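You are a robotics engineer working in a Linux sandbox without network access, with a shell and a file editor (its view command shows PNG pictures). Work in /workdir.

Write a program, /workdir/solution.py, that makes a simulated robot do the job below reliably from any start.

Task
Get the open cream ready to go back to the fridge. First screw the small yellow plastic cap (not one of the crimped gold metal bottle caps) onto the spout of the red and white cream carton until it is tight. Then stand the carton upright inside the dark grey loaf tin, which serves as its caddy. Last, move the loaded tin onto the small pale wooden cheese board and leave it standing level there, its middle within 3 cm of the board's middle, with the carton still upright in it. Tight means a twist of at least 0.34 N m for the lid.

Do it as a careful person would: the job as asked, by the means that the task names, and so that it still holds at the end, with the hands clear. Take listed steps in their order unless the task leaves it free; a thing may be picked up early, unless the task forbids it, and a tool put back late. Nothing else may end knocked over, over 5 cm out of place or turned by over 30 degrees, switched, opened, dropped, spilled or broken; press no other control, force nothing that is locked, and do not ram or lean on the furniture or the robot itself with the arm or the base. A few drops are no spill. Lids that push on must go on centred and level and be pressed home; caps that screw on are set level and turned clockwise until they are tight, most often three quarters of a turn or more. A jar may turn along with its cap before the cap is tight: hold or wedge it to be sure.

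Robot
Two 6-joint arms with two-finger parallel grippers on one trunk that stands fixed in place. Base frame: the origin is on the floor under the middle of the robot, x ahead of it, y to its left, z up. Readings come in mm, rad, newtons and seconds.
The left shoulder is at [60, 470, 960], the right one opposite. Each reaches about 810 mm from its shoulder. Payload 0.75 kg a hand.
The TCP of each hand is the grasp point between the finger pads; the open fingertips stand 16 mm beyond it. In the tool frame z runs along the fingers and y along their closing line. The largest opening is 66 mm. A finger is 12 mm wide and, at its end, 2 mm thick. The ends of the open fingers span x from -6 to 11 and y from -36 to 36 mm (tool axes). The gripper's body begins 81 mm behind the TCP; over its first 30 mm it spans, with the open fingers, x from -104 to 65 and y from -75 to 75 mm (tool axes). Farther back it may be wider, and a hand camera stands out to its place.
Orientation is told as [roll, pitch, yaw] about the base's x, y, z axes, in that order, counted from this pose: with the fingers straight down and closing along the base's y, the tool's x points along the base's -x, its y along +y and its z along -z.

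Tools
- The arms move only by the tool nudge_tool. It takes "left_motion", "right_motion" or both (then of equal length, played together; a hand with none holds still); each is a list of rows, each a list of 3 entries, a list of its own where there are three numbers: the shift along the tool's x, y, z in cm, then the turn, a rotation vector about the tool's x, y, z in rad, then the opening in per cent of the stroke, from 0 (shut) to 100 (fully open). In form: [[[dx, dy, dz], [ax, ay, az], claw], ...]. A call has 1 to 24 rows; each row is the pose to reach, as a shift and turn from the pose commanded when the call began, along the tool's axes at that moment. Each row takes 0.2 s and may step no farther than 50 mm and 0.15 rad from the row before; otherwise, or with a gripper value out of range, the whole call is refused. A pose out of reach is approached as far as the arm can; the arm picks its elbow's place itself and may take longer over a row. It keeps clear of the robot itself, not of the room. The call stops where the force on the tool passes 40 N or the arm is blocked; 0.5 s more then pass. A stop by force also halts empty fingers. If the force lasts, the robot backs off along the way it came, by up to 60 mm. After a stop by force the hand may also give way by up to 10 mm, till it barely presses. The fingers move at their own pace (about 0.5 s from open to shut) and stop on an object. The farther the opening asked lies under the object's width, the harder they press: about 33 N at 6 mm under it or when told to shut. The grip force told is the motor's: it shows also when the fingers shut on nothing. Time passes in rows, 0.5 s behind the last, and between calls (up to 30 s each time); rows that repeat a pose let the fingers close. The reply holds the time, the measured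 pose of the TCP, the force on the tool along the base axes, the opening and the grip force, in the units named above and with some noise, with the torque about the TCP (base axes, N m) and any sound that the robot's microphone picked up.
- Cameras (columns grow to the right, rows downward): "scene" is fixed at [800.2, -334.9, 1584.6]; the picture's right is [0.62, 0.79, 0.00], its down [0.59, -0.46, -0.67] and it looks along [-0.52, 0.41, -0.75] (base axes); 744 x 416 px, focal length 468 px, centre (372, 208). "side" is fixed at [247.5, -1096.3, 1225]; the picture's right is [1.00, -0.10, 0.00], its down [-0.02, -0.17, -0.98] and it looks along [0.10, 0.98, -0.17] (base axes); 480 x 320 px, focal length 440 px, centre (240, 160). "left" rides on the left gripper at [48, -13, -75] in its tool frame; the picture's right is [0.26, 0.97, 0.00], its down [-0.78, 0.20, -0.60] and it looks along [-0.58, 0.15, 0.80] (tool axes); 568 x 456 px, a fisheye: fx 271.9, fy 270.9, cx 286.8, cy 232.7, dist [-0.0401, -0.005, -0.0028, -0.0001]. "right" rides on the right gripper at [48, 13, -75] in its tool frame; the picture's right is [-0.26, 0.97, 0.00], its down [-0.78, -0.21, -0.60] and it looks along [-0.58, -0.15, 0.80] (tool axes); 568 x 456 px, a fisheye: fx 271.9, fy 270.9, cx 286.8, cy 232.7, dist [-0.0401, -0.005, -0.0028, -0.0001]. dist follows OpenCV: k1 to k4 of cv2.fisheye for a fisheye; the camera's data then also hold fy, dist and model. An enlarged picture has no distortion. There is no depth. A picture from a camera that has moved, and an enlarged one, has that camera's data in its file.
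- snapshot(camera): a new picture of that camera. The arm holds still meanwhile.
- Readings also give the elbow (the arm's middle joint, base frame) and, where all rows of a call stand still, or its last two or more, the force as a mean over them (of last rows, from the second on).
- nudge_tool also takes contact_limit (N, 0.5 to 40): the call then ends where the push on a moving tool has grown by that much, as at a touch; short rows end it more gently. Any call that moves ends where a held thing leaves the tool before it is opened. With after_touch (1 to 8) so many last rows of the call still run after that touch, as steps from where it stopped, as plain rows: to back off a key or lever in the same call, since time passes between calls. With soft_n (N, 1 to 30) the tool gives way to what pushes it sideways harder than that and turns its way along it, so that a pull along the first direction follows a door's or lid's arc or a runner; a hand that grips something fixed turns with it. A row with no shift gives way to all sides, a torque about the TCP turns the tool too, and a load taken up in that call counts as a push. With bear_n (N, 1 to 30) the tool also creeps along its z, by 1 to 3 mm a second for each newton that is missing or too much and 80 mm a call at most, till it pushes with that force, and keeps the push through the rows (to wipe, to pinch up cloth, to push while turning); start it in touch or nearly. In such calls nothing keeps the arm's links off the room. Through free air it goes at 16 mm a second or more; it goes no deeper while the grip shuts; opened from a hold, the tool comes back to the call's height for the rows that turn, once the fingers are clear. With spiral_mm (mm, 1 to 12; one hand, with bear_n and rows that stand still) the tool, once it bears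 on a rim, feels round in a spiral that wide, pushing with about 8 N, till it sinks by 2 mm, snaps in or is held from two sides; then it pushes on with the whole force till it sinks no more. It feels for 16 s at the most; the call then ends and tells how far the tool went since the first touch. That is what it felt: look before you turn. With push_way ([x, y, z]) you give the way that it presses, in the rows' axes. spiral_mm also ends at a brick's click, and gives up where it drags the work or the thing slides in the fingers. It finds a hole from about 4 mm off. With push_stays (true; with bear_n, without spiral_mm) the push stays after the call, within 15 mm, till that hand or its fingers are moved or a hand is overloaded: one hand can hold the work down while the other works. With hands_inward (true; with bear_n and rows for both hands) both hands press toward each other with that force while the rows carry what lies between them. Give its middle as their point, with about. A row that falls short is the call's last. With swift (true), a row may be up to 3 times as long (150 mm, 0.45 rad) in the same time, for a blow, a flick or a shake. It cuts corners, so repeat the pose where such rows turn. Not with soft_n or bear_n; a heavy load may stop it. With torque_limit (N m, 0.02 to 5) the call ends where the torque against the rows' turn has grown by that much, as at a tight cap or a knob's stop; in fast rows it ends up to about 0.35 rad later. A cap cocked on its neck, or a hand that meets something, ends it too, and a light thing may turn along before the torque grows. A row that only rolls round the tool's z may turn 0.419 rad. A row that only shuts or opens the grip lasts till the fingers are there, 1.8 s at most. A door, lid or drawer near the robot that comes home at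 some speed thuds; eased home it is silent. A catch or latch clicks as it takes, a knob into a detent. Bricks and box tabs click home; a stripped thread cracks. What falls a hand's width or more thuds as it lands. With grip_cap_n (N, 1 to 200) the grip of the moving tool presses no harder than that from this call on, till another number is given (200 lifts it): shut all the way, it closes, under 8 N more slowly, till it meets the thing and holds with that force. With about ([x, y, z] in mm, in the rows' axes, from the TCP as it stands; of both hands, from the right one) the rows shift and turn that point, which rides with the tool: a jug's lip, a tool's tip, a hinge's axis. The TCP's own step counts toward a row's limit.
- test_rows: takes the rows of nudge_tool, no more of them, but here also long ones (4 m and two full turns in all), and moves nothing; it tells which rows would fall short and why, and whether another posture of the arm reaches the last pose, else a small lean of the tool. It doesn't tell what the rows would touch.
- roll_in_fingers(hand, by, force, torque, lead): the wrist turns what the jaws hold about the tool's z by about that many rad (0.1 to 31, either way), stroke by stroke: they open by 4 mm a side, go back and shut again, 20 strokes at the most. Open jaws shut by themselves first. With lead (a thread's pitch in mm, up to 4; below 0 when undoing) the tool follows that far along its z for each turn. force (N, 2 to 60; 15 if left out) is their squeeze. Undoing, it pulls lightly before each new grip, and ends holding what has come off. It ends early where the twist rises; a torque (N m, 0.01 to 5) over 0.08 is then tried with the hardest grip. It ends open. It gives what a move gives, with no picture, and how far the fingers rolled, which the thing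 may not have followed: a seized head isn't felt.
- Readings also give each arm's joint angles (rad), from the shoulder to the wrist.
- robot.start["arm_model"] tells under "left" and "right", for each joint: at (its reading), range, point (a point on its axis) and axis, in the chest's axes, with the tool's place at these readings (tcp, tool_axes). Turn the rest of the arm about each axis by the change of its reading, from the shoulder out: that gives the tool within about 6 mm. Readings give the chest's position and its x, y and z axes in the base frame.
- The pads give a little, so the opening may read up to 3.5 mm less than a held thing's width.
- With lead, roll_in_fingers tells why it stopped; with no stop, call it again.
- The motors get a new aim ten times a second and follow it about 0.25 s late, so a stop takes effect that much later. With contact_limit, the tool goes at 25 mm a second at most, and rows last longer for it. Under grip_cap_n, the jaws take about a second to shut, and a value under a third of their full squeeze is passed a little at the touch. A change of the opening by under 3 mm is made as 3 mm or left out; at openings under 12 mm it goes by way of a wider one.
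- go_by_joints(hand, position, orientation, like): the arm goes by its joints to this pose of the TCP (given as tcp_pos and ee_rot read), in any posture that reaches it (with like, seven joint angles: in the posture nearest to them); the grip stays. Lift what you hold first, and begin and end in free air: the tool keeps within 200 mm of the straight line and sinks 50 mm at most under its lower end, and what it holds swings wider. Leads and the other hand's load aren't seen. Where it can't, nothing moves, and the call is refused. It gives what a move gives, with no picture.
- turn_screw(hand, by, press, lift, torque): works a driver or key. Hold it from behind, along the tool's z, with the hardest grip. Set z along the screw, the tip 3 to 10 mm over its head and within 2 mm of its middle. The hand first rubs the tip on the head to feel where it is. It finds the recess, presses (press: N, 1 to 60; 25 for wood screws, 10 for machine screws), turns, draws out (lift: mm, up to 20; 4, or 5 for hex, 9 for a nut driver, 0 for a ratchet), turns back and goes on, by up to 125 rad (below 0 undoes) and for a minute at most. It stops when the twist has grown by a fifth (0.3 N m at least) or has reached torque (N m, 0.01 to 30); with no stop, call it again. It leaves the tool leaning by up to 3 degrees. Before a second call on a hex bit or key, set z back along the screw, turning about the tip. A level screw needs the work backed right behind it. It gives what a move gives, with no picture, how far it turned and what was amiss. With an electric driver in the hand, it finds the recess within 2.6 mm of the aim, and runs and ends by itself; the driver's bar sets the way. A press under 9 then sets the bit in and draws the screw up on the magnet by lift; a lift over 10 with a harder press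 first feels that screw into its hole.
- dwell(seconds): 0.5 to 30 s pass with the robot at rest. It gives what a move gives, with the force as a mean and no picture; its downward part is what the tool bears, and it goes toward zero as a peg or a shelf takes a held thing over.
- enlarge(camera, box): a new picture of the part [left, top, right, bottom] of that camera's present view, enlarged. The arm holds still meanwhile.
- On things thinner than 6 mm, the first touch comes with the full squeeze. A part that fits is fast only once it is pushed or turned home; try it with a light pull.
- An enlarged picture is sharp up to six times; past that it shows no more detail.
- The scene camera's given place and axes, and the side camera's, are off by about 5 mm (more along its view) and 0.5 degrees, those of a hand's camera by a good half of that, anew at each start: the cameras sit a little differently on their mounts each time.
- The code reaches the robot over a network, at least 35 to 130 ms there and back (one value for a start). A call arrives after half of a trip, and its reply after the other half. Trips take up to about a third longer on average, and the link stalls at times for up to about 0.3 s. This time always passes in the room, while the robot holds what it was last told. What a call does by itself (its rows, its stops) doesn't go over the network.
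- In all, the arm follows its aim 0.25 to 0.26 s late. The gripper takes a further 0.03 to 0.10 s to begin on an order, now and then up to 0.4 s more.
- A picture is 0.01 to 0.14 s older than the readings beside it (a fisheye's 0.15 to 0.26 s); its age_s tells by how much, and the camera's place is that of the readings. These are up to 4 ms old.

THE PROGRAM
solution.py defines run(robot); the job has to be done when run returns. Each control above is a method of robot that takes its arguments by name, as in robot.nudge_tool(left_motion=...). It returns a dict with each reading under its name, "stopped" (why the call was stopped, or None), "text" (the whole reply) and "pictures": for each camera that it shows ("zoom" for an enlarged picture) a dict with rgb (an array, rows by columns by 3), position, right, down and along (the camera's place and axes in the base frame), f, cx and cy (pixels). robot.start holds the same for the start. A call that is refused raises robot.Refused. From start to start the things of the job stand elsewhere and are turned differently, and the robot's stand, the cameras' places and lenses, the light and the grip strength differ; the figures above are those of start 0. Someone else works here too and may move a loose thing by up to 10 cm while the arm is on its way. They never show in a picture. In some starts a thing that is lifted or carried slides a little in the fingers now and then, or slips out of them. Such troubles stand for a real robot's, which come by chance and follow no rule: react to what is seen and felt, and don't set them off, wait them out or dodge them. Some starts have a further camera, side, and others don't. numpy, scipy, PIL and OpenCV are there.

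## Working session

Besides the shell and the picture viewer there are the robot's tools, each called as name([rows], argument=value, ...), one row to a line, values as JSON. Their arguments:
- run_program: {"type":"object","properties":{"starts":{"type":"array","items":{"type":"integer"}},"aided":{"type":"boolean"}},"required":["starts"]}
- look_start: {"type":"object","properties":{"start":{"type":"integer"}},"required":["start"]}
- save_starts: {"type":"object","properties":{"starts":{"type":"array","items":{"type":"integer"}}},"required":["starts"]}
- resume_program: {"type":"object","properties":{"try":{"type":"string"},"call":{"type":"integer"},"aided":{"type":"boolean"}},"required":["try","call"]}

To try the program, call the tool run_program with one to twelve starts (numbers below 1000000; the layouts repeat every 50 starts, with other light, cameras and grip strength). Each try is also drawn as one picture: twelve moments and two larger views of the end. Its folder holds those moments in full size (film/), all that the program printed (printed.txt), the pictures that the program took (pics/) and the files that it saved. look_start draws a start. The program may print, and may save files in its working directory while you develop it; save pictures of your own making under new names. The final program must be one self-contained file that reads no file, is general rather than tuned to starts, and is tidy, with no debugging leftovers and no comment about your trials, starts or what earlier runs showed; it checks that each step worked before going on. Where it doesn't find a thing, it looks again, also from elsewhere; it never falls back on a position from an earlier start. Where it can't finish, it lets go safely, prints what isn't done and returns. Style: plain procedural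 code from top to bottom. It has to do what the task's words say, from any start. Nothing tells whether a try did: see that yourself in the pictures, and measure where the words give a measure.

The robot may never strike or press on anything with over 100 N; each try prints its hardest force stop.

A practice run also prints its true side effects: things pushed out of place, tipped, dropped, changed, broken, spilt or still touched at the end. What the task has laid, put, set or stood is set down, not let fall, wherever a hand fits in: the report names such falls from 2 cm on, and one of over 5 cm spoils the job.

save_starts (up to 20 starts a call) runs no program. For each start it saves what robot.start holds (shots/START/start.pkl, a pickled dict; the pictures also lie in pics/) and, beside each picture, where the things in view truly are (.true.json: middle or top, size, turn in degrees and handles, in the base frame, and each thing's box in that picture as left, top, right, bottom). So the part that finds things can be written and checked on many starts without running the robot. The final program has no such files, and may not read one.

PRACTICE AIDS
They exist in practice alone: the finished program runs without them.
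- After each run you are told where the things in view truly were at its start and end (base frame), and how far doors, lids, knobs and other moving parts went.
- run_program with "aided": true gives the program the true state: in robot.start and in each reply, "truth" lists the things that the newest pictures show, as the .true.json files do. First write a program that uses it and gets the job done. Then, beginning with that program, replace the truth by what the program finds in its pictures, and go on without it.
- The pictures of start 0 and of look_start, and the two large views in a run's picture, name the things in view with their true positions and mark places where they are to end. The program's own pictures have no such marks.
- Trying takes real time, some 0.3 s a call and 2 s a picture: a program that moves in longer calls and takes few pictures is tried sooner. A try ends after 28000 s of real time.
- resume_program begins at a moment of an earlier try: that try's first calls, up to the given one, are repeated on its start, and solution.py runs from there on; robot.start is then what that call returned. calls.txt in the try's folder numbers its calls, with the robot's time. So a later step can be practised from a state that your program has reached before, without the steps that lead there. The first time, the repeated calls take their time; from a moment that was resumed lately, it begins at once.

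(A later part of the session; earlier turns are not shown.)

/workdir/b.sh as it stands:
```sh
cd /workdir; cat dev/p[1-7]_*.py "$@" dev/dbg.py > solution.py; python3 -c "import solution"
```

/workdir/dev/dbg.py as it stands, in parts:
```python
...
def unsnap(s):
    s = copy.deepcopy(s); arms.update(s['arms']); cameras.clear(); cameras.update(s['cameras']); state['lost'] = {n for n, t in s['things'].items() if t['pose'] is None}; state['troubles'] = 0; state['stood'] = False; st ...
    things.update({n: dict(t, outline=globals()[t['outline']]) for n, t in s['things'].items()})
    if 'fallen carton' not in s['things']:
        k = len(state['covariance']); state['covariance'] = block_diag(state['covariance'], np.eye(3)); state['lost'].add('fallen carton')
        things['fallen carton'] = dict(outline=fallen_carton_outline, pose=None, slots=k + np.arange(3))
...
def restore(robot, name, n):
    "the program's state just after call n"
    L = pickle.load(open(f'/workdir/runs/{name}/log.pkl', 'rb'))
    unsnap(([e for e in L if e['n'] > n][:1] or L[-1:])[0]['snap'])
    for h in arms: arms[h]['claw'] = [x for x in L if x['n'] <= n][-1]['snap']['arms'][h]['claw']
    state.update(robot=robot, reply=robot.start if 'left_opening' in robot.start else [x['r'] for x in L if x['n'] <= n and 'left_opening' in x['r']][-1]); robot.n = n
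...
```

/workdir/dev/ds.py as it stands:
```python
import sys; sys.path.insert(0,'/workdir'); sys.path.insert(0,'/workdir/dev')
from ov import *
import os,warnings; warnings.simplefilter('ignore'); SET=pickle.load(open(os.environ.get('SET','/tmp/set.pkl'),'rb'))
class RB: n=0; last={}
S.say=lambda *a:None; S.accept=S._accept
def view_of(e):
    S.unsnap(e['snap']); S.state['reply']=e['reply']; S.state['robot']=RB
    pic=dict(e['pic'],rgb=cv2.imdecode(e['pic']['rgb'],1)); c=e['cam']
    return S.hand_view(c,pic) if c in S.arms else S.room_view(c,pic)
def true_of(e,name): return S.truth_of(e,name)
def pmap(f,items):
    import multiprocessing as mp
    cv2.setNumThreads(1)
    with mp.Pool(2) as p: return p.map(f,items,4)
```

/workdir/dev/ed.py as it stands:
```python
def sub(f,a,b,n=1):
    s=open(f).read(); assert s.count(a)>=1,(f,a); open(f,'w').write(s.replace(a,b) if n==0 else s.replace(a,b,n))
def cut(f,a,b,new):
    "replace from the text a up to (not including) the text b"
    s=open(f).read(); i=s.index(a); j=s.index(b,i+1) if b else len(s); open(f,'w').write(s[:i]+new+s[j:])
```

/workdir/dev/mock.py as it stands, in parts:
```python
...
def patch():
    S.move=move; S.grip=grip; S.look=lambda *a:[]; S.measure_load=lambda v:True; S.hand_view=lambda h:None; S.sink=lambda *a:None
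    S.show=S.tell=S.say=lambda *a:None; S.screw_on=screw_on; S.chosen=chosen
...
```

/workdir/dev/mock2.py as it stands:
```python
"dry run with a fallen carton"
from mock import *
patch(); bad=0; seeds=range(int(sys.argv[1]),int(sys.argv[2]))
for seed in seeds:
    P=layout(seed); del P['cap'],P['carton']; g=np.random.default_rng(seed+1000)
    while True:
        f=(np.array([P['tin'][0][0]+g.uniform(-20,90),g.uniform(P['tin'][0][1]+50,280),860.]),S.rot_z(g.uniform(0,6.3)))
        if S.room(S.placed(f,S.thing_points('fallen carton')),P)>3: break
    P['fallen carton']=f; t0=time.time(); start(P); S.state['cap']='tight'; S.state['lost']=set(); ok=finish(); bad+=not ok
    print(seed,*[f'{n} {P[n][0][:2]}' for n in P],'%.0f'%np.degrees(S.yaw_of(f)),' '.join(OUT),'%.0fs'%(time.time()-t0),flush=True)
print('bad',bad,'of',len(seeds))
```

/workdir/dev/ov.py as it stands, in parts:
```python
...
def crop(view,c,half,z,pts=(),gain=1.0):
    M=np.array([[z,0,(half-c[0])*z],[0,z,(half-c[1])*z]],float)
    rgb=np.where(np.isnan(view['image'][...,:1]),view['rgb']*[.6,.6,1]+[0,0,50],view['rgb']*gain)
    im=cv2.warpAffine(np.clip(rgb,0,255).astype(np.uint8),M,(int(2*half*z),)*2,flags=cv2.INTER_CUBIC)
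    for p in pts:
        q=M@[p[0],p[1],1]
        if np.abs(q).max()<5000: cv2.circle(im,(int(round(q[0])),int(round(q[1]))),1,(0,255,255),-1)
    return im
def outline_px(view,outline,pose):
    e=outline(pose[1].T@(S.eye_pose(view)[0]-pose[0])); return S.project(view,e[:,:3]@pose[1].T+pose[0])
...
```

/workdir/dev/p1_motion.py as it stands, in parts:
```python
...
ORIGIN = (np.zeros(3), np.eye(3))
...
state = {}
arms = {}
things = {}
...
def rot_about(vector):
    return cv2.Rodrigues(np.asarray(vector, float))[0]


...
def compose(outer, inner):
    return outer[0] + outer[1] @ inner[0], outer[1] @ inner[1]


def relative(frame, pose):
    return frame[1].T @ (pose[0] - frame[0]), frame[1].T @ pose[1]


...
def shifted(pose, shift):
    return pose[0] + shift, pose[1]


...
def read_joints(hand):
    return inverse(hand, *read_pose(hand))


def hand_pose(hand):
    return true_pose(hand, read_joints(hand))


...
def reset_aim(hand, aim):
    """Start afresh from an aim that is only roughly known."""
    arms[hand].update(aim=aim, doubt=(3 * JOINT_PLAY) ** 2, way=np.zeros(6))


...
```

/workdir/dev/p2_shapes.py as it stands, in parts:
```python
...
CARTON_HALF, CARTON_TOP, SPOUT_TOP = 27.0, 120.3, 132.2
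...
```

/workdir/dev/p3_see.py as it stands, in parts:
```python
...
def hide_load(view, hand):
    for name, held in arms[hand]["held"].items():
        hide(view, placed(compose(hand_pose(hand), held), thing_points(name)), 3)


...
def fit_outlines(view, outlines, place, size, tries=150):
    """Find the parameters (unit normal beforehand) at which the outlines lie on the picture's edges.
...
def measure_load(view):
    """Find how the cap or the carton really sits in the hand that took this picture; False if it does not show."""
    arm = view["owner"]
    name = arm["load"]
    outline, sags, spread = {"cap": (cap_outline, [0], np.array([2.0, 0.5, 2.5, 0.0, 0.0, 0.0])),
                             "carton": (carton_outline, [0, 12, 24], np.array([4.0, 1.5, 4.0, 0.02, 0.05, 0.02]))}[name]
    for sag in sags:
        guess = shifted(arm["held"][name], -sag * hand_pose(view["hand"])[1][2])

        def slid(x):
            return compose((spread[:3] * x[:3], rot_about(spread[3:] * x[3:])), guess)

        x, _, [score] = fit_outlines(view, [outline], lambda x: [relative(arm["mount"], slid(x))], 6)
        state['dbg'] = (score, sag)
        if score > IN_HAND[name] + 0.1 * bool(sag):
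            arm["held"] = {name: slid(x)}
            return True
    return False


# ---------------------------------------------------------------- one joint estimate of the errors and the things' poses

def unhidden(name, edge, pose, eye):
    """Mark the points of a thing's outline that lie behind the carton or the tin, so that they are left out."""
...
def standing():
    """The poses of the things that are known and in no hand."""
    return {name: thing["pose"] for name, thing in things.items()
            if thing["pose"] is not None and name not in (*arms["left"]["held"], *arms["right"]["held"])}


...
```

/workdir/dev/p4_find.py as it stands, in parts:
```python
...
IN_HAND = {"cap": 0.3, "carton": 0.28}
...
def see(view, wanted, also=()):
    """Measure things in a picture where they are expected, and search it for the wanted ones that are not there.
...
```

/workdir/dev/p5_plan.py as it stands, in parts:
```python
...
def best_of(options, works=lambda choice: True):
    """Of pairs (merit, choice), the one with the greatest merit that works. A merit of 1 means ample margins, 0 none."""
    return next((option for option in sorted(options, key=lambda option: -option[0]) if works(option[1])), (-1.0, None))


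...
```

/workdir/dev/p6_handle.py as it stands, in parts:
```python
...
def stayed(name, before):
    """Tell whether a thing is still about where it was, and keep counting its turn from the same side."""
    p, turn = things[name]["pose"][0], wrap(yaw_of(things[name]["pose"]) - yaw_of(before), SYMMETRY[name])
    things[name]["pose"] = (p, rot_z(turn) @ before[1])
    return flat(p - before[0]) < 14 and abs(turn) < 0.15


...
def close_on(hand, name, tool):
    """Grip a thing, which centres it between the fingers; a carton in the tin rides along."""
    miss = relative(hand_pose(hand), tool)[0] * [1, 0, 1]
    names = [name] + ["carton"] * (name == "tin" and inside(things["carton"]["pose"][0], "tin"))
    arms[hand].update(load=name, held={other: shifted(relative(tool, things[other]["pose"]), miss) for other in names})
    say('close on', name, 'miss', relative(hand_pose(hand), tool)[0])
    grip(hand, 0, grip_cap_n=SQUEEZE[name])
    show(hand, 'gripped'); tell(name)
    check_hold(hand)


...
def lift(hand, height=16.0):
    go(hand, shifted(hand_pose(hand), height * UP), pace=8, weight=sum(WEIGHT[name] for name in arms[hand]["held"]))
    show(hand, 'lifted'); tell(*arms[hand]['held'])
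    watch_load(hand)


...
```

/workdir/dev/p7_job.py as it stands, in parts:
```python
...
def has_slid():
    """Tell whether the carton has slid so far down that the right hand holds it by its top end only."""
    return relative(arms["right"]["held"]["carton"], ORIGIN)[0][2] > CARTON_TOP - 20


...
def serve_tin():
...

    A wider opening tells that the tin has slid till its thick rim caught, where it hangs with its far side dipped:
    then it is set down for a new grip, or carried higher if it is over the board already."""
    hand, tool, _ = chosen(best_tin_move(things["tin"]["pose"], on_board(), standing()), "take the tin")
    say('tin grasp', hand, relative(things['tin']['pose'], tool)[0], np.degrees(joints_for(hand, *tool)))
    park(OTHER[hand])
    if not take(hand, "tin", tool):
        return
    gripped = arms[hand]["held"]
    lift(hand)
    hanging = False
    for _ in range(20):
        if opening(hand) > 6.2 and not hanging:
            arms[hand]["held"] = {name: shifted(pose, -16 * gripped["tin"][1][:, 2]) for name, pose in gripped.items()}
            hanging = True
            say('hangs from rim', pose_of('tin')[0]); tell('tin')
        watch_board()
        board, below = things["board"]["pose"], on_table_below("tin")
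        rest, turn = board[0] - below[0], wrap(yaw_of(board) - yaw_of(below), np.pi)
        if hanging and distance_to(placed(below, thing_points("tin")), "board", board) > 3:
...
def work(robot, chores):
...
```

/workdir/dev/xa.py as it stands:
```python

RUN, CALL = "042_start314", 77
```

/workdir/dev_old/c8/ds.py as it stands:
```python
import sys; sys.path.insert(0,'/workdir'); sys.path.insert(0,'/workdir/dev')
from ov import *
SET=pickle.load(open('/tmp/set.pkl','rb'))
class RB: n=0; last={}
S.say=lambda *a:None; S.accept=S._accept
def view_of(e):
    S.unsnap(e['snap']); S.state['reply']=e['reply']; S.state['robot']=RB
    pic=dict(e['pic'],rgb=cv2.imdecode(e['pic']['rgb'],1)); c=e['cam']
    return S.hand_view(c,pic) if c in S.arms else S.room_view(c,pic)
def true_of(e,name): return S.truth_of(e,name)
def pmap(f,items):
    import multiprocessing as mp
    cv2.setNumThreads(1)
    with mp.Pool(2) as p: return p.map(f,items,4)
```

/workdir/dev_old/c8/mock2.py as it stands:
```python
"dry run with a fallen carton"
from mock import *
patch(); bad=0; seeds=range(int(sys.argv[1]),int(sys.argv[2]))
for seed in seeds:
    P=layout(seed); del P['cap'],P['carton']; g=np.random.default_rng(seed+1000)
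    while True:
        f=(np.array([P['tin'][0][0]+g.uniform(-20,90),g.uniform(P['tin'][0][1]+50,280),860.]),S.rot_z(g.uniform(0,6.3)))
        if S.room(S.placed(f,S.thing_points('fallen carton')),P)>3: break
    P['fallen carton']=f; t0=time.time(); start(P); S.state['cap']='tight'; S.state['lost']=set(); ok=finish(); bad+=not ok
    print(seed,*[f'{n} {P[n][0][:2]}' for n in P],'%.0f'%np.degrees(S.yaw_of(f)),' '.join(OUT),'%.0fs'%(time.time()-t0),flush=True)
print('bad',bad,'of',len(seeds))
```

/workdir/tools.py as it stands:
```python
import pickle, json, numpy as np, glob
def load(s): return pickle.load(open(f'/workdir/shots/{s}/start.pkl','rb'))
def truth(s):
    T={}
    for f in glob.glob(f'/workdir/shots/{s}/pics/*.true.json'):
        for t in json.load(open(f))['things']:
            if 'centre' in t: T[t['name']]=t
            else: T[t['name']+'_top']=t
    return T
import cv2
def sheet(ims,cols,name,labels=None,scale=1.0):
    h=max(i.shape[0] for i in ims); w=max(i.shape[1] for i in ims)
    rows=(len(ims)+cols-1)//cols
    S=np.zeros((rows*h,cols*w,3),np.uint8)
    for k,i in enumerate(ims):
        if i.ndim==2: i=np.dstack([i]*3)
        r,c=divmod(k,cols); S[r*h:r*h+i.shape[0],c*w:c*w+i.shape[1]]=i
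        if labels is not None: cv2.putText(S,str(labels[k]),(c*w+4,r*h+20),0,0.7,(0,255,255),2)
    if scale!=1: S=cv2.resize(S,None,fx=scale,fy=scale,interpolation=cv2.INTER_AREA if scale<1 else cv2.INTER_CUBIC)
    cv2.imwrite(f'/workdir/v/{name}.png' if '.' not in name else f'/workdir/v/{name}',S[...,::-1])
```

resume_program(try="042_start314", call=77, aided=true)

```text
start 314: the program ran to its end; ended at 147 s after 7 calls; force stops 1, the hardest at 55 N; side effects: cream carton tipped; cream carton was dropped, not set down; light cream carton was let fall 9 cm into its place; picture: runs/043_start314/film.png
truly, at the start (base frame, mm): light cream carton middle [335.0, 43.0, 926.0], turned 80.0 degrees; loaf tin top [355.0, -142.0, 864.0], turned 90.0 degrees; loaf tin middle [355.0, -142.0, 895.0], turned 90.0 degrees; cheese board middle [525.0, -66.0, 872.0], turned 90.0 degrees; lid middle [420.0, 194.0, 865.0], turned 90.0 degrees; butter dish middle [650.0, 54.0, 872.0], turned 90.0 degrees
truly, at the end (base frame, mm): light cream carton middle [350.0, -46.0, 930.0], turned 139.0 degrees; loaf tin top [373.0, -119.0, 864.0], turned 103.0 degrees; loaf tin middle [373.0, -119.0, 895.0], turned 103.0 degrees; cheese board middle [525.0, -66.0, 872.0], turned 90.0 degrees; lid middle [318.0, -19.0, 978.0], turned -37.0 degrees; butter dish middle [650.0, 54.0, 872.0], turned 90.0 degrees
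_view("right")):
       ~~~~^^^^^^^^^^^^^^^^^^^^^^^^^
  File "solution.py", line 1474, in take
    if not stayed(name, planned):
           ~~~~~~^^^^^^^^^^^^^^^
  File "solution.py", line 1439, in stayed
    p, turn = things[name]["pose"][0], wrap(yaw_of(things[name]["pose"]) - yaw_of(before), SYMMETRY[name])
              ~~~~~~~~~~~~~~~~~~~~^^^
TypeError: 'NoneType' object is not subscriptable
```

```bash
cd /workdir; grep -v candidate runs/043_start314/trace.txt | cut -c1-230 | head -20
```

```text
[134 #78] as it is 1.50
[134 #79] STOPPED stopped in row 15 (right hand): the force on the tool passed its limit at 55 N (the readings are from after the stop); the commanded pose is now the m
[142 #81]   seen right board [526.2 -65.6] 90 q0.59 e[1.2 0.4]
[145 #83]   seen right board [526.1 -65.7] 90 q0.55 e[1.1 0.3]
[145 #84]   seen scene board [526.1 -66.5] 90 q0.63 e[ 1.1 -0.5]
[145 #84]   seen scene fallen carton [310.1 -50. ] 164 q0.54 e[-39.9  -4. ]
Traceback (most recent call last):
  File "solution.py", line 2023, in run
    try: _run(Spy(robot))
         ~~~~^^^^^^^^^^^^
  File "solution.py", line 1959, in run
    work(robot, chores)
    ~~~~^^^^^^^^^^^^^^^
  File "solution.py", line 1939, in work
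    elif next_step():
         ~~~~~~~~~^^
  File "solution.py", line 1918, in next_step
    load_tin()
    ~~~~~~~~^^
  File "solution.py", line 1808, in load_tin
```

```bash
cd /workdir/dev; python3 - <<'E'
from ed import *
sub('p7_job.py','CARTON_TOP - 20','CARTON_TOP - 22')
sub('p6_handle.py','''same side."""
    p, turn''','''same side."""
    if name not in standing():
        return False
    p, turn''')
E
cat > x13.py <<'E'


def run(robot):
    restore(robot, RUN, CALL)
    robot.start = dict(robot.start, pictures=robot.snapshot(camera="scene")["pictures"])
    work(robot, [clear_hands, look_around] if state["lost"] - {"fallen carton"} else [])
E
cd ..; sh b.sh dev/x13.py dev/xa.py
```

```text
(no output)
```

resume_program(try="042_start314", call=77, aided=true)

```text
start 314: the program ran to its end; ended at 228 s after 53 calls; force stops 1, the hardest at 47 N; side effects: cream carton was dropped, not set down; light cream carton was let fall 5 cm into its place; picture: runs/044_start314/film.png
truly, at the start (base frame, mm): light cream carton middle [335.0, 43.0, 926.0], turned 80.0 degrees; loaf tin top [355.0, -142.0, 864.0], turned 90.0 degrees; loaf tin middle [355.0, -142.0, 895.0], turned 90.0 degrees; cheese board middle [525.0, -66.0, 872.0], turned 90.0 degrees; lid middle [420.0, 194.0, 865.0], turned 90.0 degrees; butter dish middle [650.0, 54.0, 872.0], turned 90.0 degrees
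truly, at the end (base frame, mm): light cream carton middle [521.0, -9.0, 955.0], turned 75.0 degrees; loaf tin top [525.0, -67.0, 889.0], turned 89.0 degrees; loaf tin middle [525.0, -67.0, 920.0], turned 89.0 degrees; cheese board middle [525.0, -66.0, 872.0], turned 90.0 degrees
done
```

```bash
cd /workdir; grep -v candidate runs/044_start314/trace.txt | cut -c1-250 | head -50
```

```text
[134 #79] STOPPED stopped in row 15 (right hand): the force on the tool passed its limit at 47 N (the readings are from after the stop); the commanded pose is now the m
[147 #82]   seen scene+ board [525.9 -66.2] 90 q0.81 e[ 0.9 -0.2]
[147 #83]   seen scene board [525.9 -66.1] 90 q0.64 e[ 0.9 -0.1]
[147 #83]   seen scene tin [ 381.4 -119.8] 106 q0.67 e[1.4 1.2]
[147 #83]   seen scene carton [358.3 -53.4] 1 q0.51 e[-2.7  0.6]
[147 #83] stand anew 0.96
[157 #86]   seen right carton [362.7 -53.4] 1 q0.54 e[1.7 0.6] tin [ 381.6 -121.1] 106 q0.67 e[ 1.6 -0.1]
[159 #88]   seen right carton [363.1 -53.3] 0 q0.48 e[2.1 0.7] tin [ 381.4 -121.2] 106 q0.67 e[ 1.4 -0.2]
[162 #89] close on carton miss [1.6 0.6 0.2]
[163 #90] gripped r p [344.3 -53.1 952.5] F [ 1.5 -0.9 -0.5] M [0.19, 0.07, 0.31] o 53.80 g 15.40 q5 -58.46 
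[163 #90]    TRUE carton [361, -54, 931] y90 t0
[165 #91] lifted r p [345.6 -52.8 968.2] F [-0.7 -1.7 -6.3] M [-0.01, 0.15, -0.18] o 53.50 g 15.70 q5 -60.96 
[165 #91]    TRUE carton [362, -54, 947] y91 t2
[165 #92]   load carton 0.63 moved [ 0.5 -0.2  3.3] [-0.9  0.9  0.1] tilt [-2.   1.3]
[167 #93] low r p [346.4 -66.7 963.3] F [-0.6 -0.9  0.5] M [-0.13, -0.21, -0.19] o 53.50 g 15.40 q5 -59.00 
[167 #93]    TRUE carton [362, -67, 941] y91 t1
[169 #94] down [345.8 -68.1 953.6] goal [366.5 -67.1 864. ] r p [343.9 -68.  952.9] F [0.3 0.5 1.6] M [-0.07, -0.21, 0.16] o 53.50 g 15.30 q5 -57.03 
[169 #94]    TRUE carton [360, -68, 931] y91 t0
[170 #95] let go r p [343.3 -68.6 951.6] F [ 1.   0.8 -0.6] M [0.07, -0.01, 0.22] o 65.50 g 0.00 q5 -56.87 
[170 #95]    TRUE carton [360, -68, 930] y91 t0
[173 #97]   seen right carton [361.9 -66.7] 2 q0.51 e[1.9 1.3] tin [ 381.6 -121.2] 106 q0.69 e[ 1.6 -0.2]
[173 #97] tin grasp right [ 2.4 54.6 50.8] [ 49.2   6.2 115.5   8.9  34.3 112.8]
[186 #101]   seen scene tin [ 382.4 -120.3] 106 q0.66 e[2.4 0.7] carton [360.8 -66.5] 2 q0.44 e[0.8 1.5] board [526.8 -66.6] 89 q0.63 e[ 1.8 -0.6]
[186 #102]   seen right tin [ 381.8 -120.4] 106 q0.59 e[1.8 0.6] carton [362.4 -65.6] 2 q0.50 e[2.4 2.4]
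[189 #104]   seen scene tin [ 382.6 -120. ] 106 q0.67 e[2.6 1. ] carton [361.7 -66. ] 2 q0.42 e[1.7 2. ] board [527.  -66.2] 90 q0.63 e[ 2.  -0.2]
[189 #105]   seen right tin [ 381.8 -120. ] 106 q0.61 e[1.8 1. ] carton [362.8 -65.7] 2 q0.52 e[2.8 2.3]
[194 #106] close on tin miss [-1.8  1.1 -0. ]
[195 #107] gripped r p [ 328.2 -131.5  911.5] F [ 1.6  3.5 -0.5] M [-0.33, 0.06, 0.0] o 4.20 g 33.00 q5 111.80 
[195 #107]    TRUE tin [380, -121, 895] y106 t0
[196 #108] lifted r p [ 329.8 -129.6  923.9] F [  1.7   1.4 -10. ] M [-0.45, 0.52, 0.09] o 4.20 g 33.00 q5 113.43 
[196 #108]    TRUE tin [382, -120, 907] y106 t0 carton [362, -66, 943] y91 t0
[196 #109]   seen scene+ board [526.8 -66. ] 90 q0.81 e[ 1.8 -0. ]
[200 #110] over [ 329.2 -129.2  958.3] r p [ 329.2 -128.7  955.2] F [ 4.6  3.4 -7. ] M [-0.49, 0.52, 0.05] o 4.20 g 33.20 q5 115.26 
[200 #110]    TRUE cap [361, -65, 1038] y-86 t0 carton [361, -65, 974] y92 t0 tin [382, -119, 938] y106 t0 board [525, -66, 872] y90 t0
[200 #111]   seen scene+ board [526.7 -65.9] 90 q0.80 e[1.7 0.1]
[203 #112] over [ 361.2 -113.1  958.3] r p [ 362.3 -114.2  960.3] F [-2.4 -3.8 -7.9] M [-0.23, 0.29, 0.06] o 4.20 g 33.50 q5 119.21 
[203 #112]    TRUE cap [398, -52, 1044] y-90 t1 carton [399, -53, 980] y88 t1 tin [416, -108, 945] y102 t1 board [525, -66, 872] y90 t0
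[203 #113]   seen scene+ board [526.7 -65.8] 90 q0.76 e[1.7 0.2]
[206 #114] over [395.  -98.3 958.3] r p [394.4 -97.7 960. ] F [-5.1 -5.9 -8.1] M [-0.28, 0.37, 0.06] o 4.20 g 33.10 q5 122.91 
[206 #114]    TRUE cap [435, -38, 1043] y-93 t1 carton [435, -39, 979] y84 t1 tin [448, -95, 944] y99 t1 board [525, -66, 872] y90 t0
[206 #115] covered board 0.81
[208 #116] over [427.  -82.3 958.3] r p [426.4 -82.4 959. ] F [-10.4 -11.6 -11.2] M [0.02, 0.04, 0.02] o 4.20 g 33.30 q5 126.78 
[208 #116]    TRUE cap [470, -25, 1043] y-97 t1 carton [470, -26, 978] y80 t1 tin [480, -83, 943] y95 t1 board [525, -66, 872] y90 t0
[208 #117] covered board 0.80
[210 #118] over [459.6 -67.1 958.3] r p [460.4 -67.1 958.4] F [-3.3 -3.7 -7.3] M [-0.3, 0.61, -0.05] o 4.20 g 33.20 q5 130.33 
[210 #118]    TRUE cap [508, -13, 1042] y-101 t0 carton [508, -14, 978] y77 t0 tin [514, -71, 943] y91 t0 board [525, -66, 872] y90 t0
[210 #119] covered board 0.65
[212 #120] over [472.  -61.4 958.3] r p [472.2 -60.9 957.5] F [-7.6 -7.  -9.4] M [-0.37, 0.47, -0.04] o 4.20 g 32.90 q5 131.62 
[212 #120]    TRUE cap [521, -8, 1042] y-102 t0 carton [521, -8, 977] y75 t0 tin [525, -66, 942] y90 t0 board [525, -66, 872] y90 t0
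[212 #121] covered board 0.54
```

View /workdir/runs/044_start314/film.png

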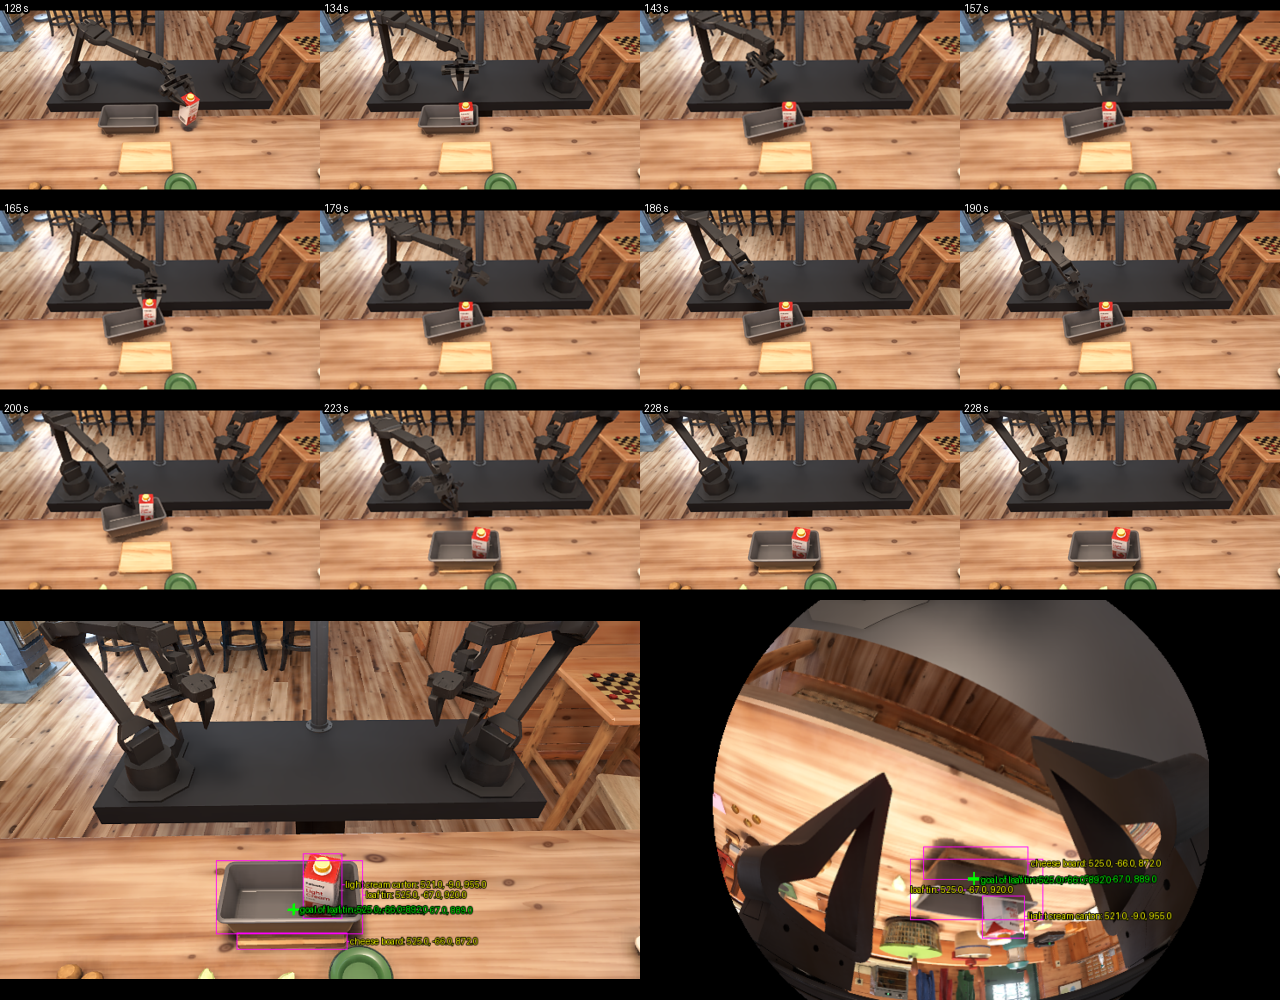

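```bash
cd /workdir/dev; cat > x13.py <<'E'


def run(robot):
    restore(robot, RUN, CALL)
    before = [e for e in pickle.load(open(f'/workdir/runs/{RUN}/log.pkl', 'rb')) if e['n'] == CALL][0]
    for hand in arms:
        if before['r'].get('stopped') and f'{hand}_motion' in before['kw']:
            reset_aim(hand, read_joints(hand))
        else:
            arms[hand].update({k: before['snap']['arms'][hand][k] for k in ('aim', 'way', 'weight')})
    robot.start = dict(robot.start, pictures=robot.snapshot(camera="scene")["pictures"])
    work(robot, [clear_hands, look_around] if state["lost"] - {"fallen carton"} else [])
E
cd ..; sh b.sh dev/x13.py dev/xa.py
```

```text
(no output)
```

resume_program(try="042_start314", call=77, aided=true)

```text
start 314: the program ran to its end; ended at 224 s after 54 calls; force stops 0; side effects: cream carton was dropped, not set down; light cream carton was let fall 5 cm into its place; picture: runs/045_start314/film.png
truly, at the start (base frame, mm): light cream carton middle [335.0, 43.0, 926.0], turned 80.0 degrees; loaf tin top [355.0, -142.0, 864.0], turned 90.0 degrees; loaf tin middle [355.0, -142.0, 895.0], turned 90.0 degrees; cheese board middle [525.0, -66.0, 872.0], turned 90.0 degrees; lid middle [420.0, 194.0, 865.0], turned 90.0 degrees; butter dish middle [650.0, 54.0, 872.0], turned 90.0 degrees
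truly, at the end (base frame, mm): light cream carton middle [519.0, -10.0, 955.0], turned 98.0 degrees; loaf tin top [524.0, -64.0, 889.0], turned 91.0 degrees; loaf tin middle [524.0, -64.0, 920.0], turned 91.0 degrees; cheese board middle [525.0, -66.0, 872.0], turned 90.0 degrees; lid middle [519.0, -10.0, 1020.0], turned -79.0 degrees
done
```

```bash
cd /workdir; printf '\nRUN, CALL = "042_start314", 74\n' > dev/xa.py; sh b.sh dev/x13.py dev/xa.py; cd dev;  export OMP_NUM_THREADS=1 OPENBLAS_NUM_THREADS=1; (SET=/tmp/views.pkl nohup python3 t38.py unknown 2 > /tmp/reg_unknown.txt 2>&1 &) ; sleep 5
```

```text
(no output)
```

resume_program(try="042_start314", call=74, aided=true)

```text
start 314: the program ran to its end; ended at 247 s after 79 calls; force stops 0; side effects: none; picture: runs/046_start314/film.png
truly, at the start (base frame, mm): light cream carton middle [335.0, 43.0, 926.0], turned 80.0 degrees; loaf tin top [355.0, -142.0, 864.0], turned 90.0 degrees; loaf tin middle [355.0, -142.0, 895.0], turned 90.0 degrees; cheese board middle [525.0, -66.0, 872.0], turned 90.0 degrees; lid middle [420.0, 194.0, 865.0], turned 90.0 degrees; butter dish middle [650.0, 54.0, 872.0], turned 90.0 degrees
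truly, at the end (base frame, mm): light cream carton middle [513.0, -8.0, 955.0], turned 90.0 degrees; loaf tin top [526.0, -65.0, 889.0], turned 91.0 degrees; loaf tin middle [526.0, -65.0, 920.0], turned 91.0 degrees; cheese board middle [525.0, -66.0, 872.0], turned 90.0 degrees; lid middle [513.0, -8.0, 1020.0], turned -87.0 degrees
done
```

```bash
cd /workdir; grep -v candidate runs/046_start314/trace.txt | cut -c1-200 | head -44; sh b.sh; cd dev; sed -i 's/S.hand_view=lambda h:None;/S.hand_view=lambda h:None; S.watch_board=lambda:None;/' mock.py; export OMP_NUM_THREADS=1 OPENBLAS_NUM_THREADS=1; timeout 400 python3 mock2.py 0 16
```

```text
[127 #76] lifted r p [382.  100.2 975.1] F [ 1.4  4.5 -4.9] M [-0.07, -0.02, -0.31] o 54.00 g 14.30 q5 -82.14 
[127 #76]    TRUE carton [382, 104, 936] y125 t3
[127 #77]   load carton 0.31 moved [-3.6  0.5 -3. ] [ 0.2 -0.4 -0.3] tilt [-0.1  1.1]
[128 #78] over [383.6 103.6 965.7] r p [383.7 103.4 968.7] F [-3.5 -5.7 -4. ] M [-0.04, -0.22, -0.25] o 54.00 g 14.20 q5 -78.17 
[128 #78]    TRUE cap [387, 107, 995] y-52 t3 carton [384, 108, 930] y125 t3 tin [355, -142, 895] y90 t0 board [525, -66, 872] y90 t0
[128 #79]   load carton 0.61 moved [-18.3  -5.5  -0.1] [ 0.3 -1.2  2.8] tilt [ 2.6 -1.6]
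[130 #80] low r p [377.9 106.5 973.1] F [  0.1  -1.  -12.4] M [0.01, 0.01, 0.3] o 54.00 g 14.30 q5 -81.48 
[130 #80]    TRUE carton [380, 110, 935] y125 t1
[132 #81] down [378.8 106.5 966.7] goal [386.6 112.7 860. ] r p [379.2 105.8 965.2] F [-1.  -5.7 -2. ] M [-0.03, 0.01, 0.33] o 54.00 g 13.50 q5 -77.66 
[132 #81]    TRUE carton [381, 110, 927] y125 t0
[134 #82] let go r p [379.1 105.7 965.1] F [ 0.3 -0.4  0. ] M [-0.08, -0.07, 0.1] o 65.80 g 0.10 q5 -77.67 
[134 #82]    TRUE carton [381, 110, 926] y125 t0
[136 #83] as it is 1.50
[138 #85]   seen right carton [385.8 111.5] 124 q0.39 e[4.8 1.5] board [526.1 -65.5] 90 q0.69 e[1.1 0.5]
[140 #87]   seen right carton [385.7 111.1] 124 q0.32 e[4.7 1.1] board [526.  -65.3] 90 q0.61 e[1.  0.7]
[143 #88] close on carton miss [-1.2  0.1  0.7]
[145 #89] gripped r p [371.  101.8 953.1] F [ 0.3  2.5 -0.2] M [-0.02, 0.02, -0.31] o 53.50 g 15.20 q5 -70.15 
[145 #89]    TRUE carton [381, 111, 927] y125 t0
[145 #90]   load carton 0.55 moved [-1.5 -0.2  3.6] [-0.6  0.6 -0.1] tilt [-0.6 -0.7]
[147 #91] lifted r p [370.9 103.1 963. ] F [ 0.6 -2.2 -6.2] M [0.02, 0.16, 0.21] o 53.50 g 15.30 q5 -73.68 
[147 #91]    TRUE carton [381, 112, 937] y125 t1
[147 #92]   load carton 0.58 moved [-0.   0.1  0.5] [-0.3  0.1 -0.1] tilt [-1.4  0.1]
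[149 #93] over [404.6 128.9 970.5] r p [405.8 129.4 973.5] F [-2.6 -7.4 -2.3] M [0.01, 0.15, 0.12] o 53.50 g 14.90 q5 -88.69 
[149 #93]    TRUE cap [416, 139, 1009] y-52 t1 carton [415, 139, 944] y126 t1 tin [355, -142, 895] y90 t0 board [525, -66, 872] y90 t0
[149 #94]   load carton 0.64 moved [-4.4 -1.6 -0.1] [ 0.3 -0.9  1. ] tilt [ 1.1 -0.4]
[151 #95] low r p [402.  131.6 972.8] F [-1.2 -1.9  2. ] M [0.03, 0.11, 0.06] o 53.50 g 15.30 q5 -86.60 
[151 #95]    TRUE carton [412, 141, 944] y126 t0
[153 #96] down [404.  130.1 958.3] goal [420.  142.2 860. ] r p [404.5 128.8 956. ] F [-0.4  0.4 -0.4] M [-0.03, -0.13, 0.1] o 53.50 g 14.80 q5 -83.38 
[153 #96]    TRUE carton [414, 138, 927] y125 t1
[154 #97] let go r p [404.5 128.7 955.7] F [ 0.  -1.1  0.1] M [-0.04, -0.05, 0.08] o 66.10 g 0.20 q5 -83.50 
[154 #97]    TRUE carton [413, 138, 926] y125 t0
[157 #98] as it is 1.01
[158 #100]   seen right carton [418.4 139. ] 125 q0.43 e[5.4 1. ] board [526.2 -65.2] 90 q0.47 e[1.2 0.8]
[160 #102]   seen right carton [418.1 139. ] 125 q0.40 e[5.1 1. ]
[163 #103] close on carton miss [-0.2 -1.5 -0.1]
[165 #104] gripped r p [403.1 129.3 951.5] F [-1.  -0.5  1.2] M [-0.07, -0.07, -0.06] o 53.50 g 15.00 q5 -81.88 
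[165 #104]    TRUE carton [413, 139, 927] y126 t0
[165 #105]   load carton 0.51 moved [-1.1 -1.2  4.5] [0.3 0.7 0.3] tilt [ 0. -1.]
[166 #106] lifted r p [403.7 130.1 959.5] F [-0.3  1.3 -6. ] M [-0.09, -0.07, -0.17] o 53.50 g 14.80 q5 -85.23 
[166 #106]    TRUE carton [414, 140, 935] y126 t1
[166 #107]   load carton 0.53 moved [-0.1 -0.1  0. ] [-0.1 -0.   0.1] tilt [-0.8 -0. ]
[170 #108] lifted r p [ 403.7  131.1 1029.3] F [-0.9 -3.1 -6.8] M [0.03, -0.04, 0.1] o 53.50 g 14.70 q5 -103.79 
[170 #108]    TRUE carton [414, 140, 1005] y126 t2
[170 #109]   load carton 0.63 moved [ 1.2 -0.   1.7] [ 0.4  1.  -0.2] tilt [-1.9 -0.3]
0 board [ 560. -140.] tin [ 385. -244.] fallen carton [423.  92.] 170 l:fallen carton l:carton r:carton r:tin 2s
1 board [ 525. -135.] tin [354. -56.] fallen carton [439. 218.] 39 l:fallen carton l:carton r:carton r:tin 2s
2 board [561. -50.] tin [ 393. -131.] fallen carton [417. 254.] 126 l:fallen carton l:carton r:carton r:tin 2s
3 board [525. -97.] tin [352. -40.] fallen carton [405. 213.] -99 l:fallen carton l:carton r:carton r:tin 2s
4 board [525.  22.] tin [364. -96.] fallen carton [386. 156.] -58 l:fallen carton l:carton r:carton r:tin 2s
5 board [559. -47.] tin [ 398. -290.] fallen carton [387. 244.] 104 l:fallen carton l:carton r:carton r:tin 2s
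6 board [525. -78.] tin [ 368. -117.] fallen carton [385. 141.] 108 l:fallen carton r:carton r:tin 1s
7 board [507. -92.] tin [331. -67.] fallen carton [319. 225.] -128 l:fallen carton r:carton r:tin 1s
8 board [525. -31.] tin [ 374. -207.] fallen carton [372. 198.] 78 l:fallen carton l:carton r:carton r:tin 2s
9 board [517. -31.] tin [345.  10.] fallen carton [356. 242.] -140 l:fallen carton l:carton r:carton r:tin 2s
10 board [511.   9.] tin [362. -66.] fallen carton [353. 143.] -29 l:fallen carton l:carton r:carton l:tin 2s
11 board [525. -50.] tin [ 360. -246.] fallen carton [371.  72.] 77 l:fallen carton r:carton r:tin 1s
12 board [525.  30.] tin [ 414. -201.] fallen carton [427. 185.] 86 l:fallen carton l:carton r:carton r:tin 1s
13 board [563.   6.] tin [ 411. -228.] fallen carton [440. 148.] 86 l:fallen carton l:carton r:carton r:tin 1s
14 board [539. -64.] tin [ 371. -246.] fallen carton [399.  83.] -36 l:fallen carton l:fallen carton r:carton r:tin 2s
15 board [560. -78.] tin [415. -44.] fallen carton [435. 172.] -129 l:fallen carton l:carton r:carton r:tin 2s
bad 0 of 16
```

```bash
cd /workdir/dev; python3 - <<'E'
from ed import *
sub('p7_job.py','''    """Tell whether the carton has slid so far down that the right hand holds it by its top end only."""
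    return relative(arms["right"]["held"]["carton"], ORIGIN)[0][2] > CARTON_TOP - 22
''','''    """Tell whether the carton has slid down in the right hand's fingers since they gripped it."""
    now, at_first = (relative(arms["right"][hold]["carton"], ORIGIN)[0][2] for hold in ("held", "gripped"))
    return now > at_first + 10
''')
sub('p6_handle.py','''    arms[hand].update(load=name, held={other: shifted(relative(tool, things[other]["pose"]), miss) for other in names})
''','''    held = {other: shifted(relative(tool, things[other]["pose"]), miss) for other in names}
    arms[hand].update(load=name, held=held, gripped=dict(held))
''')
sub('p7_job.py','''    gripped = arms[hand]["held"]
    lift(hand)
    hanging = False
''','''    lift(hand)
    gripped, hanging = arms[hand]["gripped"], False
''')
cut('p3_see.py','''    for sag in sags:
        guess''','''

# ---------------------------------------------------------------- one joint''','''    fits = []
    for sag in sags:
        guess = shifted(arm["held"][name], -sag * hand_pose(view["hand"])[1][2])

        def slid(x):
            return compose((spread[:3] * x[:3], rot_about(spread[3:] * x[3:])), guess)

        x, _, [score] = fit_outlines(view, [outline], lambda x: [relative(arm["mount"], slid(x))], 6)
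        fits.append((score - 0.1 * bool(sag), slid(x)))
    score, held = best_of(fits)
    state['dbg'] = (score, [fit[0] for fit in fits])
    if score > IN_HAND[name]:
        arm["held"] = {name: held}
    return score > IN_HAND[name]
''')
sub('dbg.py',"state['stood'] = False;","state['stood'] = False; [a.setdefault('gripped', dict(a['held'])) for a in arms.values()];")
E
grep -n "def measure_load" -A26 p3_see.py; cd ..; sh b.sh; cat /tmp/reg_unknown.txt; cat dev/ov.py
```

```text
182:def measure_load(view):
183-    """Find how the cap or the carton really sits in the hand that took this picture; False if it does not show."""
184-    arm = view["owner"]
185-    name = arm["load"]
186-    outline, sags, spread = {"cap": (cap_outline, [0], np.array([2.0, 0.5, 2.5, 0.0, 0.0, 0.0])),
187-                             "carton": (carton_outline, [0, 12, 24], np.array([4.0, 1.5, 4.0, 0.02, 0.05, 0.02]))}[name]
188-    fits = []
189-    for sag in sags:
190-        guess = shifted(arm["held"][name], -sag * hand_pose(view["hand"])[1][2])
191-
192-        def slid(x):
193-            return compose((spread[:3] * x[:3], rot_about(spread[3:] * x[3:])), guess)
194-
195-        x, _, [score] = fit_outlines(view, [outline], lambda x: [relative(arm["mount"], slid(x))], 6)
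196-        fits.append((score - 0.1 * bool(sag), slid(x)))
197-    score, held = best_of(fits)
198-    state['dbg'] = (score, [fit[0] for fit in fits])
199-    if score > IN_HAND[name]:
200-        arm["held"] = {name: held}
201-    return score > IN_HAND[name]
202-
203-
204-# ---------------------------------------------------------------- one joint estimate of the errors and the things' poses
205-
206-def unhidden(name, edge, pose, eye):
207-    """Mark the points of a thing's outline that lie behind the carton or the tin, so that they are left out."""
208-    points, eye = placed(pose, edge[:, :3]), placed(pose, eye)
('board', 'hand') n 211 in view 211 found 44 wrong [] 0
('board', 'scene') n 55 in view 55 found 48 wrong [] 0
('cap', 'hand') n 145 in view 145 found 61 wrong [] 0
('cap', 'scene') n 15 in view 15 found 12 wrong [] 0
('carton', 'hand') n 168 in view 168 found 102 wrong [('30_13', 5, 15), ('30_17', 126, 999), ('41_111', 14, 14), ('41_306', 7, 15)] 4
('carton', 'scene') n 37 in view 37 found 24 wrong [('30_13', 88, 999), ('41_168', 94, 999)] 2
('tin', 'hand') n 198 in view 198 found 69 wrong [('34_106', 104, 35)] 1
('tin', 'scene') n 34 in view 34 found 19 wrong [] 0
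import sys; sys.path.insert(0,'/workdir'); sys.path.insert(0,'/workdir/dev')
from lg import *
import solution as S
np.set_printoptions(precision=2,suppress=True,linewidth=200)
def at(L,n,after=False):
    "restore the state before call n (or after its processing) and return its view"
    i=[k for k,e in enumerate(L) if e['n']==n][0]; e=L[i]
    S.unsnap((L[min(i+1,len(L)-1)] if after else e)['snap'])
    S.state['reply']=[x['r'] for x in L[:i+1] if 'left_opening' in x['r']][-1]
    class R: n=0; last={}
    S.state['robot']=R
    h=e['kw'].get('camera','left')
    return S.hand_view(h,e['r']['pictures'][h]) if h in S.arms else S.room_view(h,e['r']['pictures']['zoom' if 'box' in e['kw'] else h])
def crop(view,c,half,z,pts=(),gain=1.0):
    M=np.array([[z,0,(half-c[0])*z],[0,z,(half-c[1])*z]],float)
    rgb=np.where(np.isnan(view['image'][...,:1]),view['rgb']*[.6,.6,1]+[0,0,50],view['rgb']*gain)
    im=cv2.warpAffine(np.clip(rgb,0,255).astype(np.uint8),M,(int(2*half*z),)*2,flags=cv2.INTER_CUBIC)
    for p in pts:
        q=M@[p[0],p[1],1]
        if np.abs(q).max()<5000: cv2.circle(im,(int(round(q[0])),int(round(q[1]))),1,(0,255,255),-1)
    return im
def outline_px(view,outline,pose):
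    e=outline(pose[1].T@(S.eye_pose(view)[0]-pose[0])); return S.project(view,e[:,:3]@pose[1].T+pose[0])
def overlay(L,n,z=1.0,c=None,half=None,after=True):
    v=at(L,n,after); pts=[]
    for name,t in S.things.items():
        pose=t['pose']
        for h,a in S.arms.items():
            if name in a['held']: pose=S.compose(S.hand_pose(h),a['held'][name])
        if pose is not None: pts+=list(outline_px(v,t['outline'],pose))
    H,W=v['rgb'].shape[:2]
    return crop(v,c or (W/2,H/2),half or max(H,W)/2,z,pts)
if __name__=='__main__':
    L=getlog(sys.argv[1]); ns=[int(a) for a in sys.argv[2].split(',')]
    cols=min(len(ns),3 if len(ns)!=4 else 2); z=min(1.3,1500/cols/568)
    ims=[cv2.resize(overlay(L,n,z),(int(568*z),)*2) for n in ns]; sheet(ims,cols,'a.jpg',ns)
```

```bash
cd /workdir/dev; cat > t52.py <<'E'
from ds import *
ims=[]
for run,n,name in [('030_start17',126,'carton'),('030_start13',88,'carton'),('041_start168',94,'carton'),('034_start106',104,'tin')]:
    e=[e for e in SET if e['run']==run and e['n']==n][0]
    v=view_of(e); t=true_of(e,name)
    if e['cam'] in S.arms:
        for h in S.arms: S.hide_load(v,h)
    S.things[name]['pose']=None; S.state['lost'].add(name)
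    S.say=lambda *a:print('   ',*a)
    print(run,n,e['cam'],t['centre'],t['tilt'],S.state['cap'])
    print(S.see(v,[name],[k for k in S.things if k!=name]))
    k=name if S.things[name]['pose'] else 'fallen carton'
    pts=outline_px(v,S.things[k]['outline'],S.things[k]['pose']); c=np.median(pts,0); half=max(50,np.abs(pts-c).max()*1.5)
    ims.append(cv2.resize(crop(v,c,half,250/half,pts),(500,500)))
sheet(ims,4,'a.jpg',list(range(4)))
E
SET=/tmp/views.pkl python3 t52.py
```

```text
030_start17 126 left [517.0, -4.0, 955.0] 0 tight
        candidate fallen carton [587.5  77.5] 0.48241838812828064 0.33800535384952335 against 0.0
        candidate fallen carton [560.   87.5] 0.40920567512512207 0.3472404193716655 against 0.0
        candidate fallen carton [570.  117.5] 0.40539759397506714 0.4088601559553897 against 0.0
        candidate fallen carton [587.5 100. ] 0.3687746226787567 0.22608826182617398 against 0.0
        candidate fallen carton [590.  80.] 0.6097349524497986 0.34130262182635496 against 0.0
        candidate fallen carton [595. 100.] 0.5040148496627808 0.24483754410702205 against 0.0
        candidate fallen carton [567.5  95. ] 0.4934574365615845 0.3991192553442082 against 0.0
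        candidate fallen carton [577.5 107.5] 0.4645780920982361 0.35530465413228773 against 0.0
['carton', 'fallen carton']
030_start13 88 scene [341.0, -137.0, 930.0] 0 tight
        candidate fallen carton [427.5 -17.5] 0.6635842323303223 0.3549899710422388 against 0.0
        candidate fallen carton [427.5  22.5] 0.5025516152381897 0.5533715137919438 against 0.0
        candidate fallen carton [502.5  20. ] 0.43604230880737305 0.4792270818010566 against 0.0
        candidate fallen carton [610.  -77.5] 0.42880114912986755 0.34340095907380924 against 0.0
        candidate fallen carton [605.   -7.5] 0.508528470993042 0.4153562664430426 against 0.0
        candidate fallen carton [605.   -7.5] 0.508528470993042 0.41535626644319334 against 0.0
        candidate fallen carton [587.5  80. ] 0.4985262155532837 0.36346172505539476 against 0.0
['carton', 'fallen carton']
041_start168 94 scene [353.0, -155.0, 930.0] 0 tight
        candidate fallen carton [527.5  15. ] 0.43018752336502075 0.4556556907727463 against 0.0
        candidate fallen carton [600.   57.5] 0.3834493160247803 0.30143523232757685 against 0.0
        candidate fallen carton [615.  55.] 0.4694618582725525 0.30951198766972304 against 0.0
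        candidate fallen carton [610.   77.5] 0.4688418507575989 0.40129110762137593 against 0.0
        candidate fallen carton [592.5  57.5] 0.46402499079704285 0.38234360371716825 against 0.0
['carton', 'fallen carton']
034_start106 104 right [427.0, -131.0, 895.0] 0 tight
        candidate tin [ 432.5 -125. ] 0.35850977897644043 0.5007795294172973 against 0.0
        candidate tin [ 430. -110.] 0.34293898940086365 0.5161954292460204 against 0.0
        candidate tin [432.5 -95. ] 0.3386574387550354 0.5771150692417394 against 0.0
        candidate tin [ 432.5 -177.5] 0.3370978534221649 0.37883235077712685 against 0.0
['tin']
```

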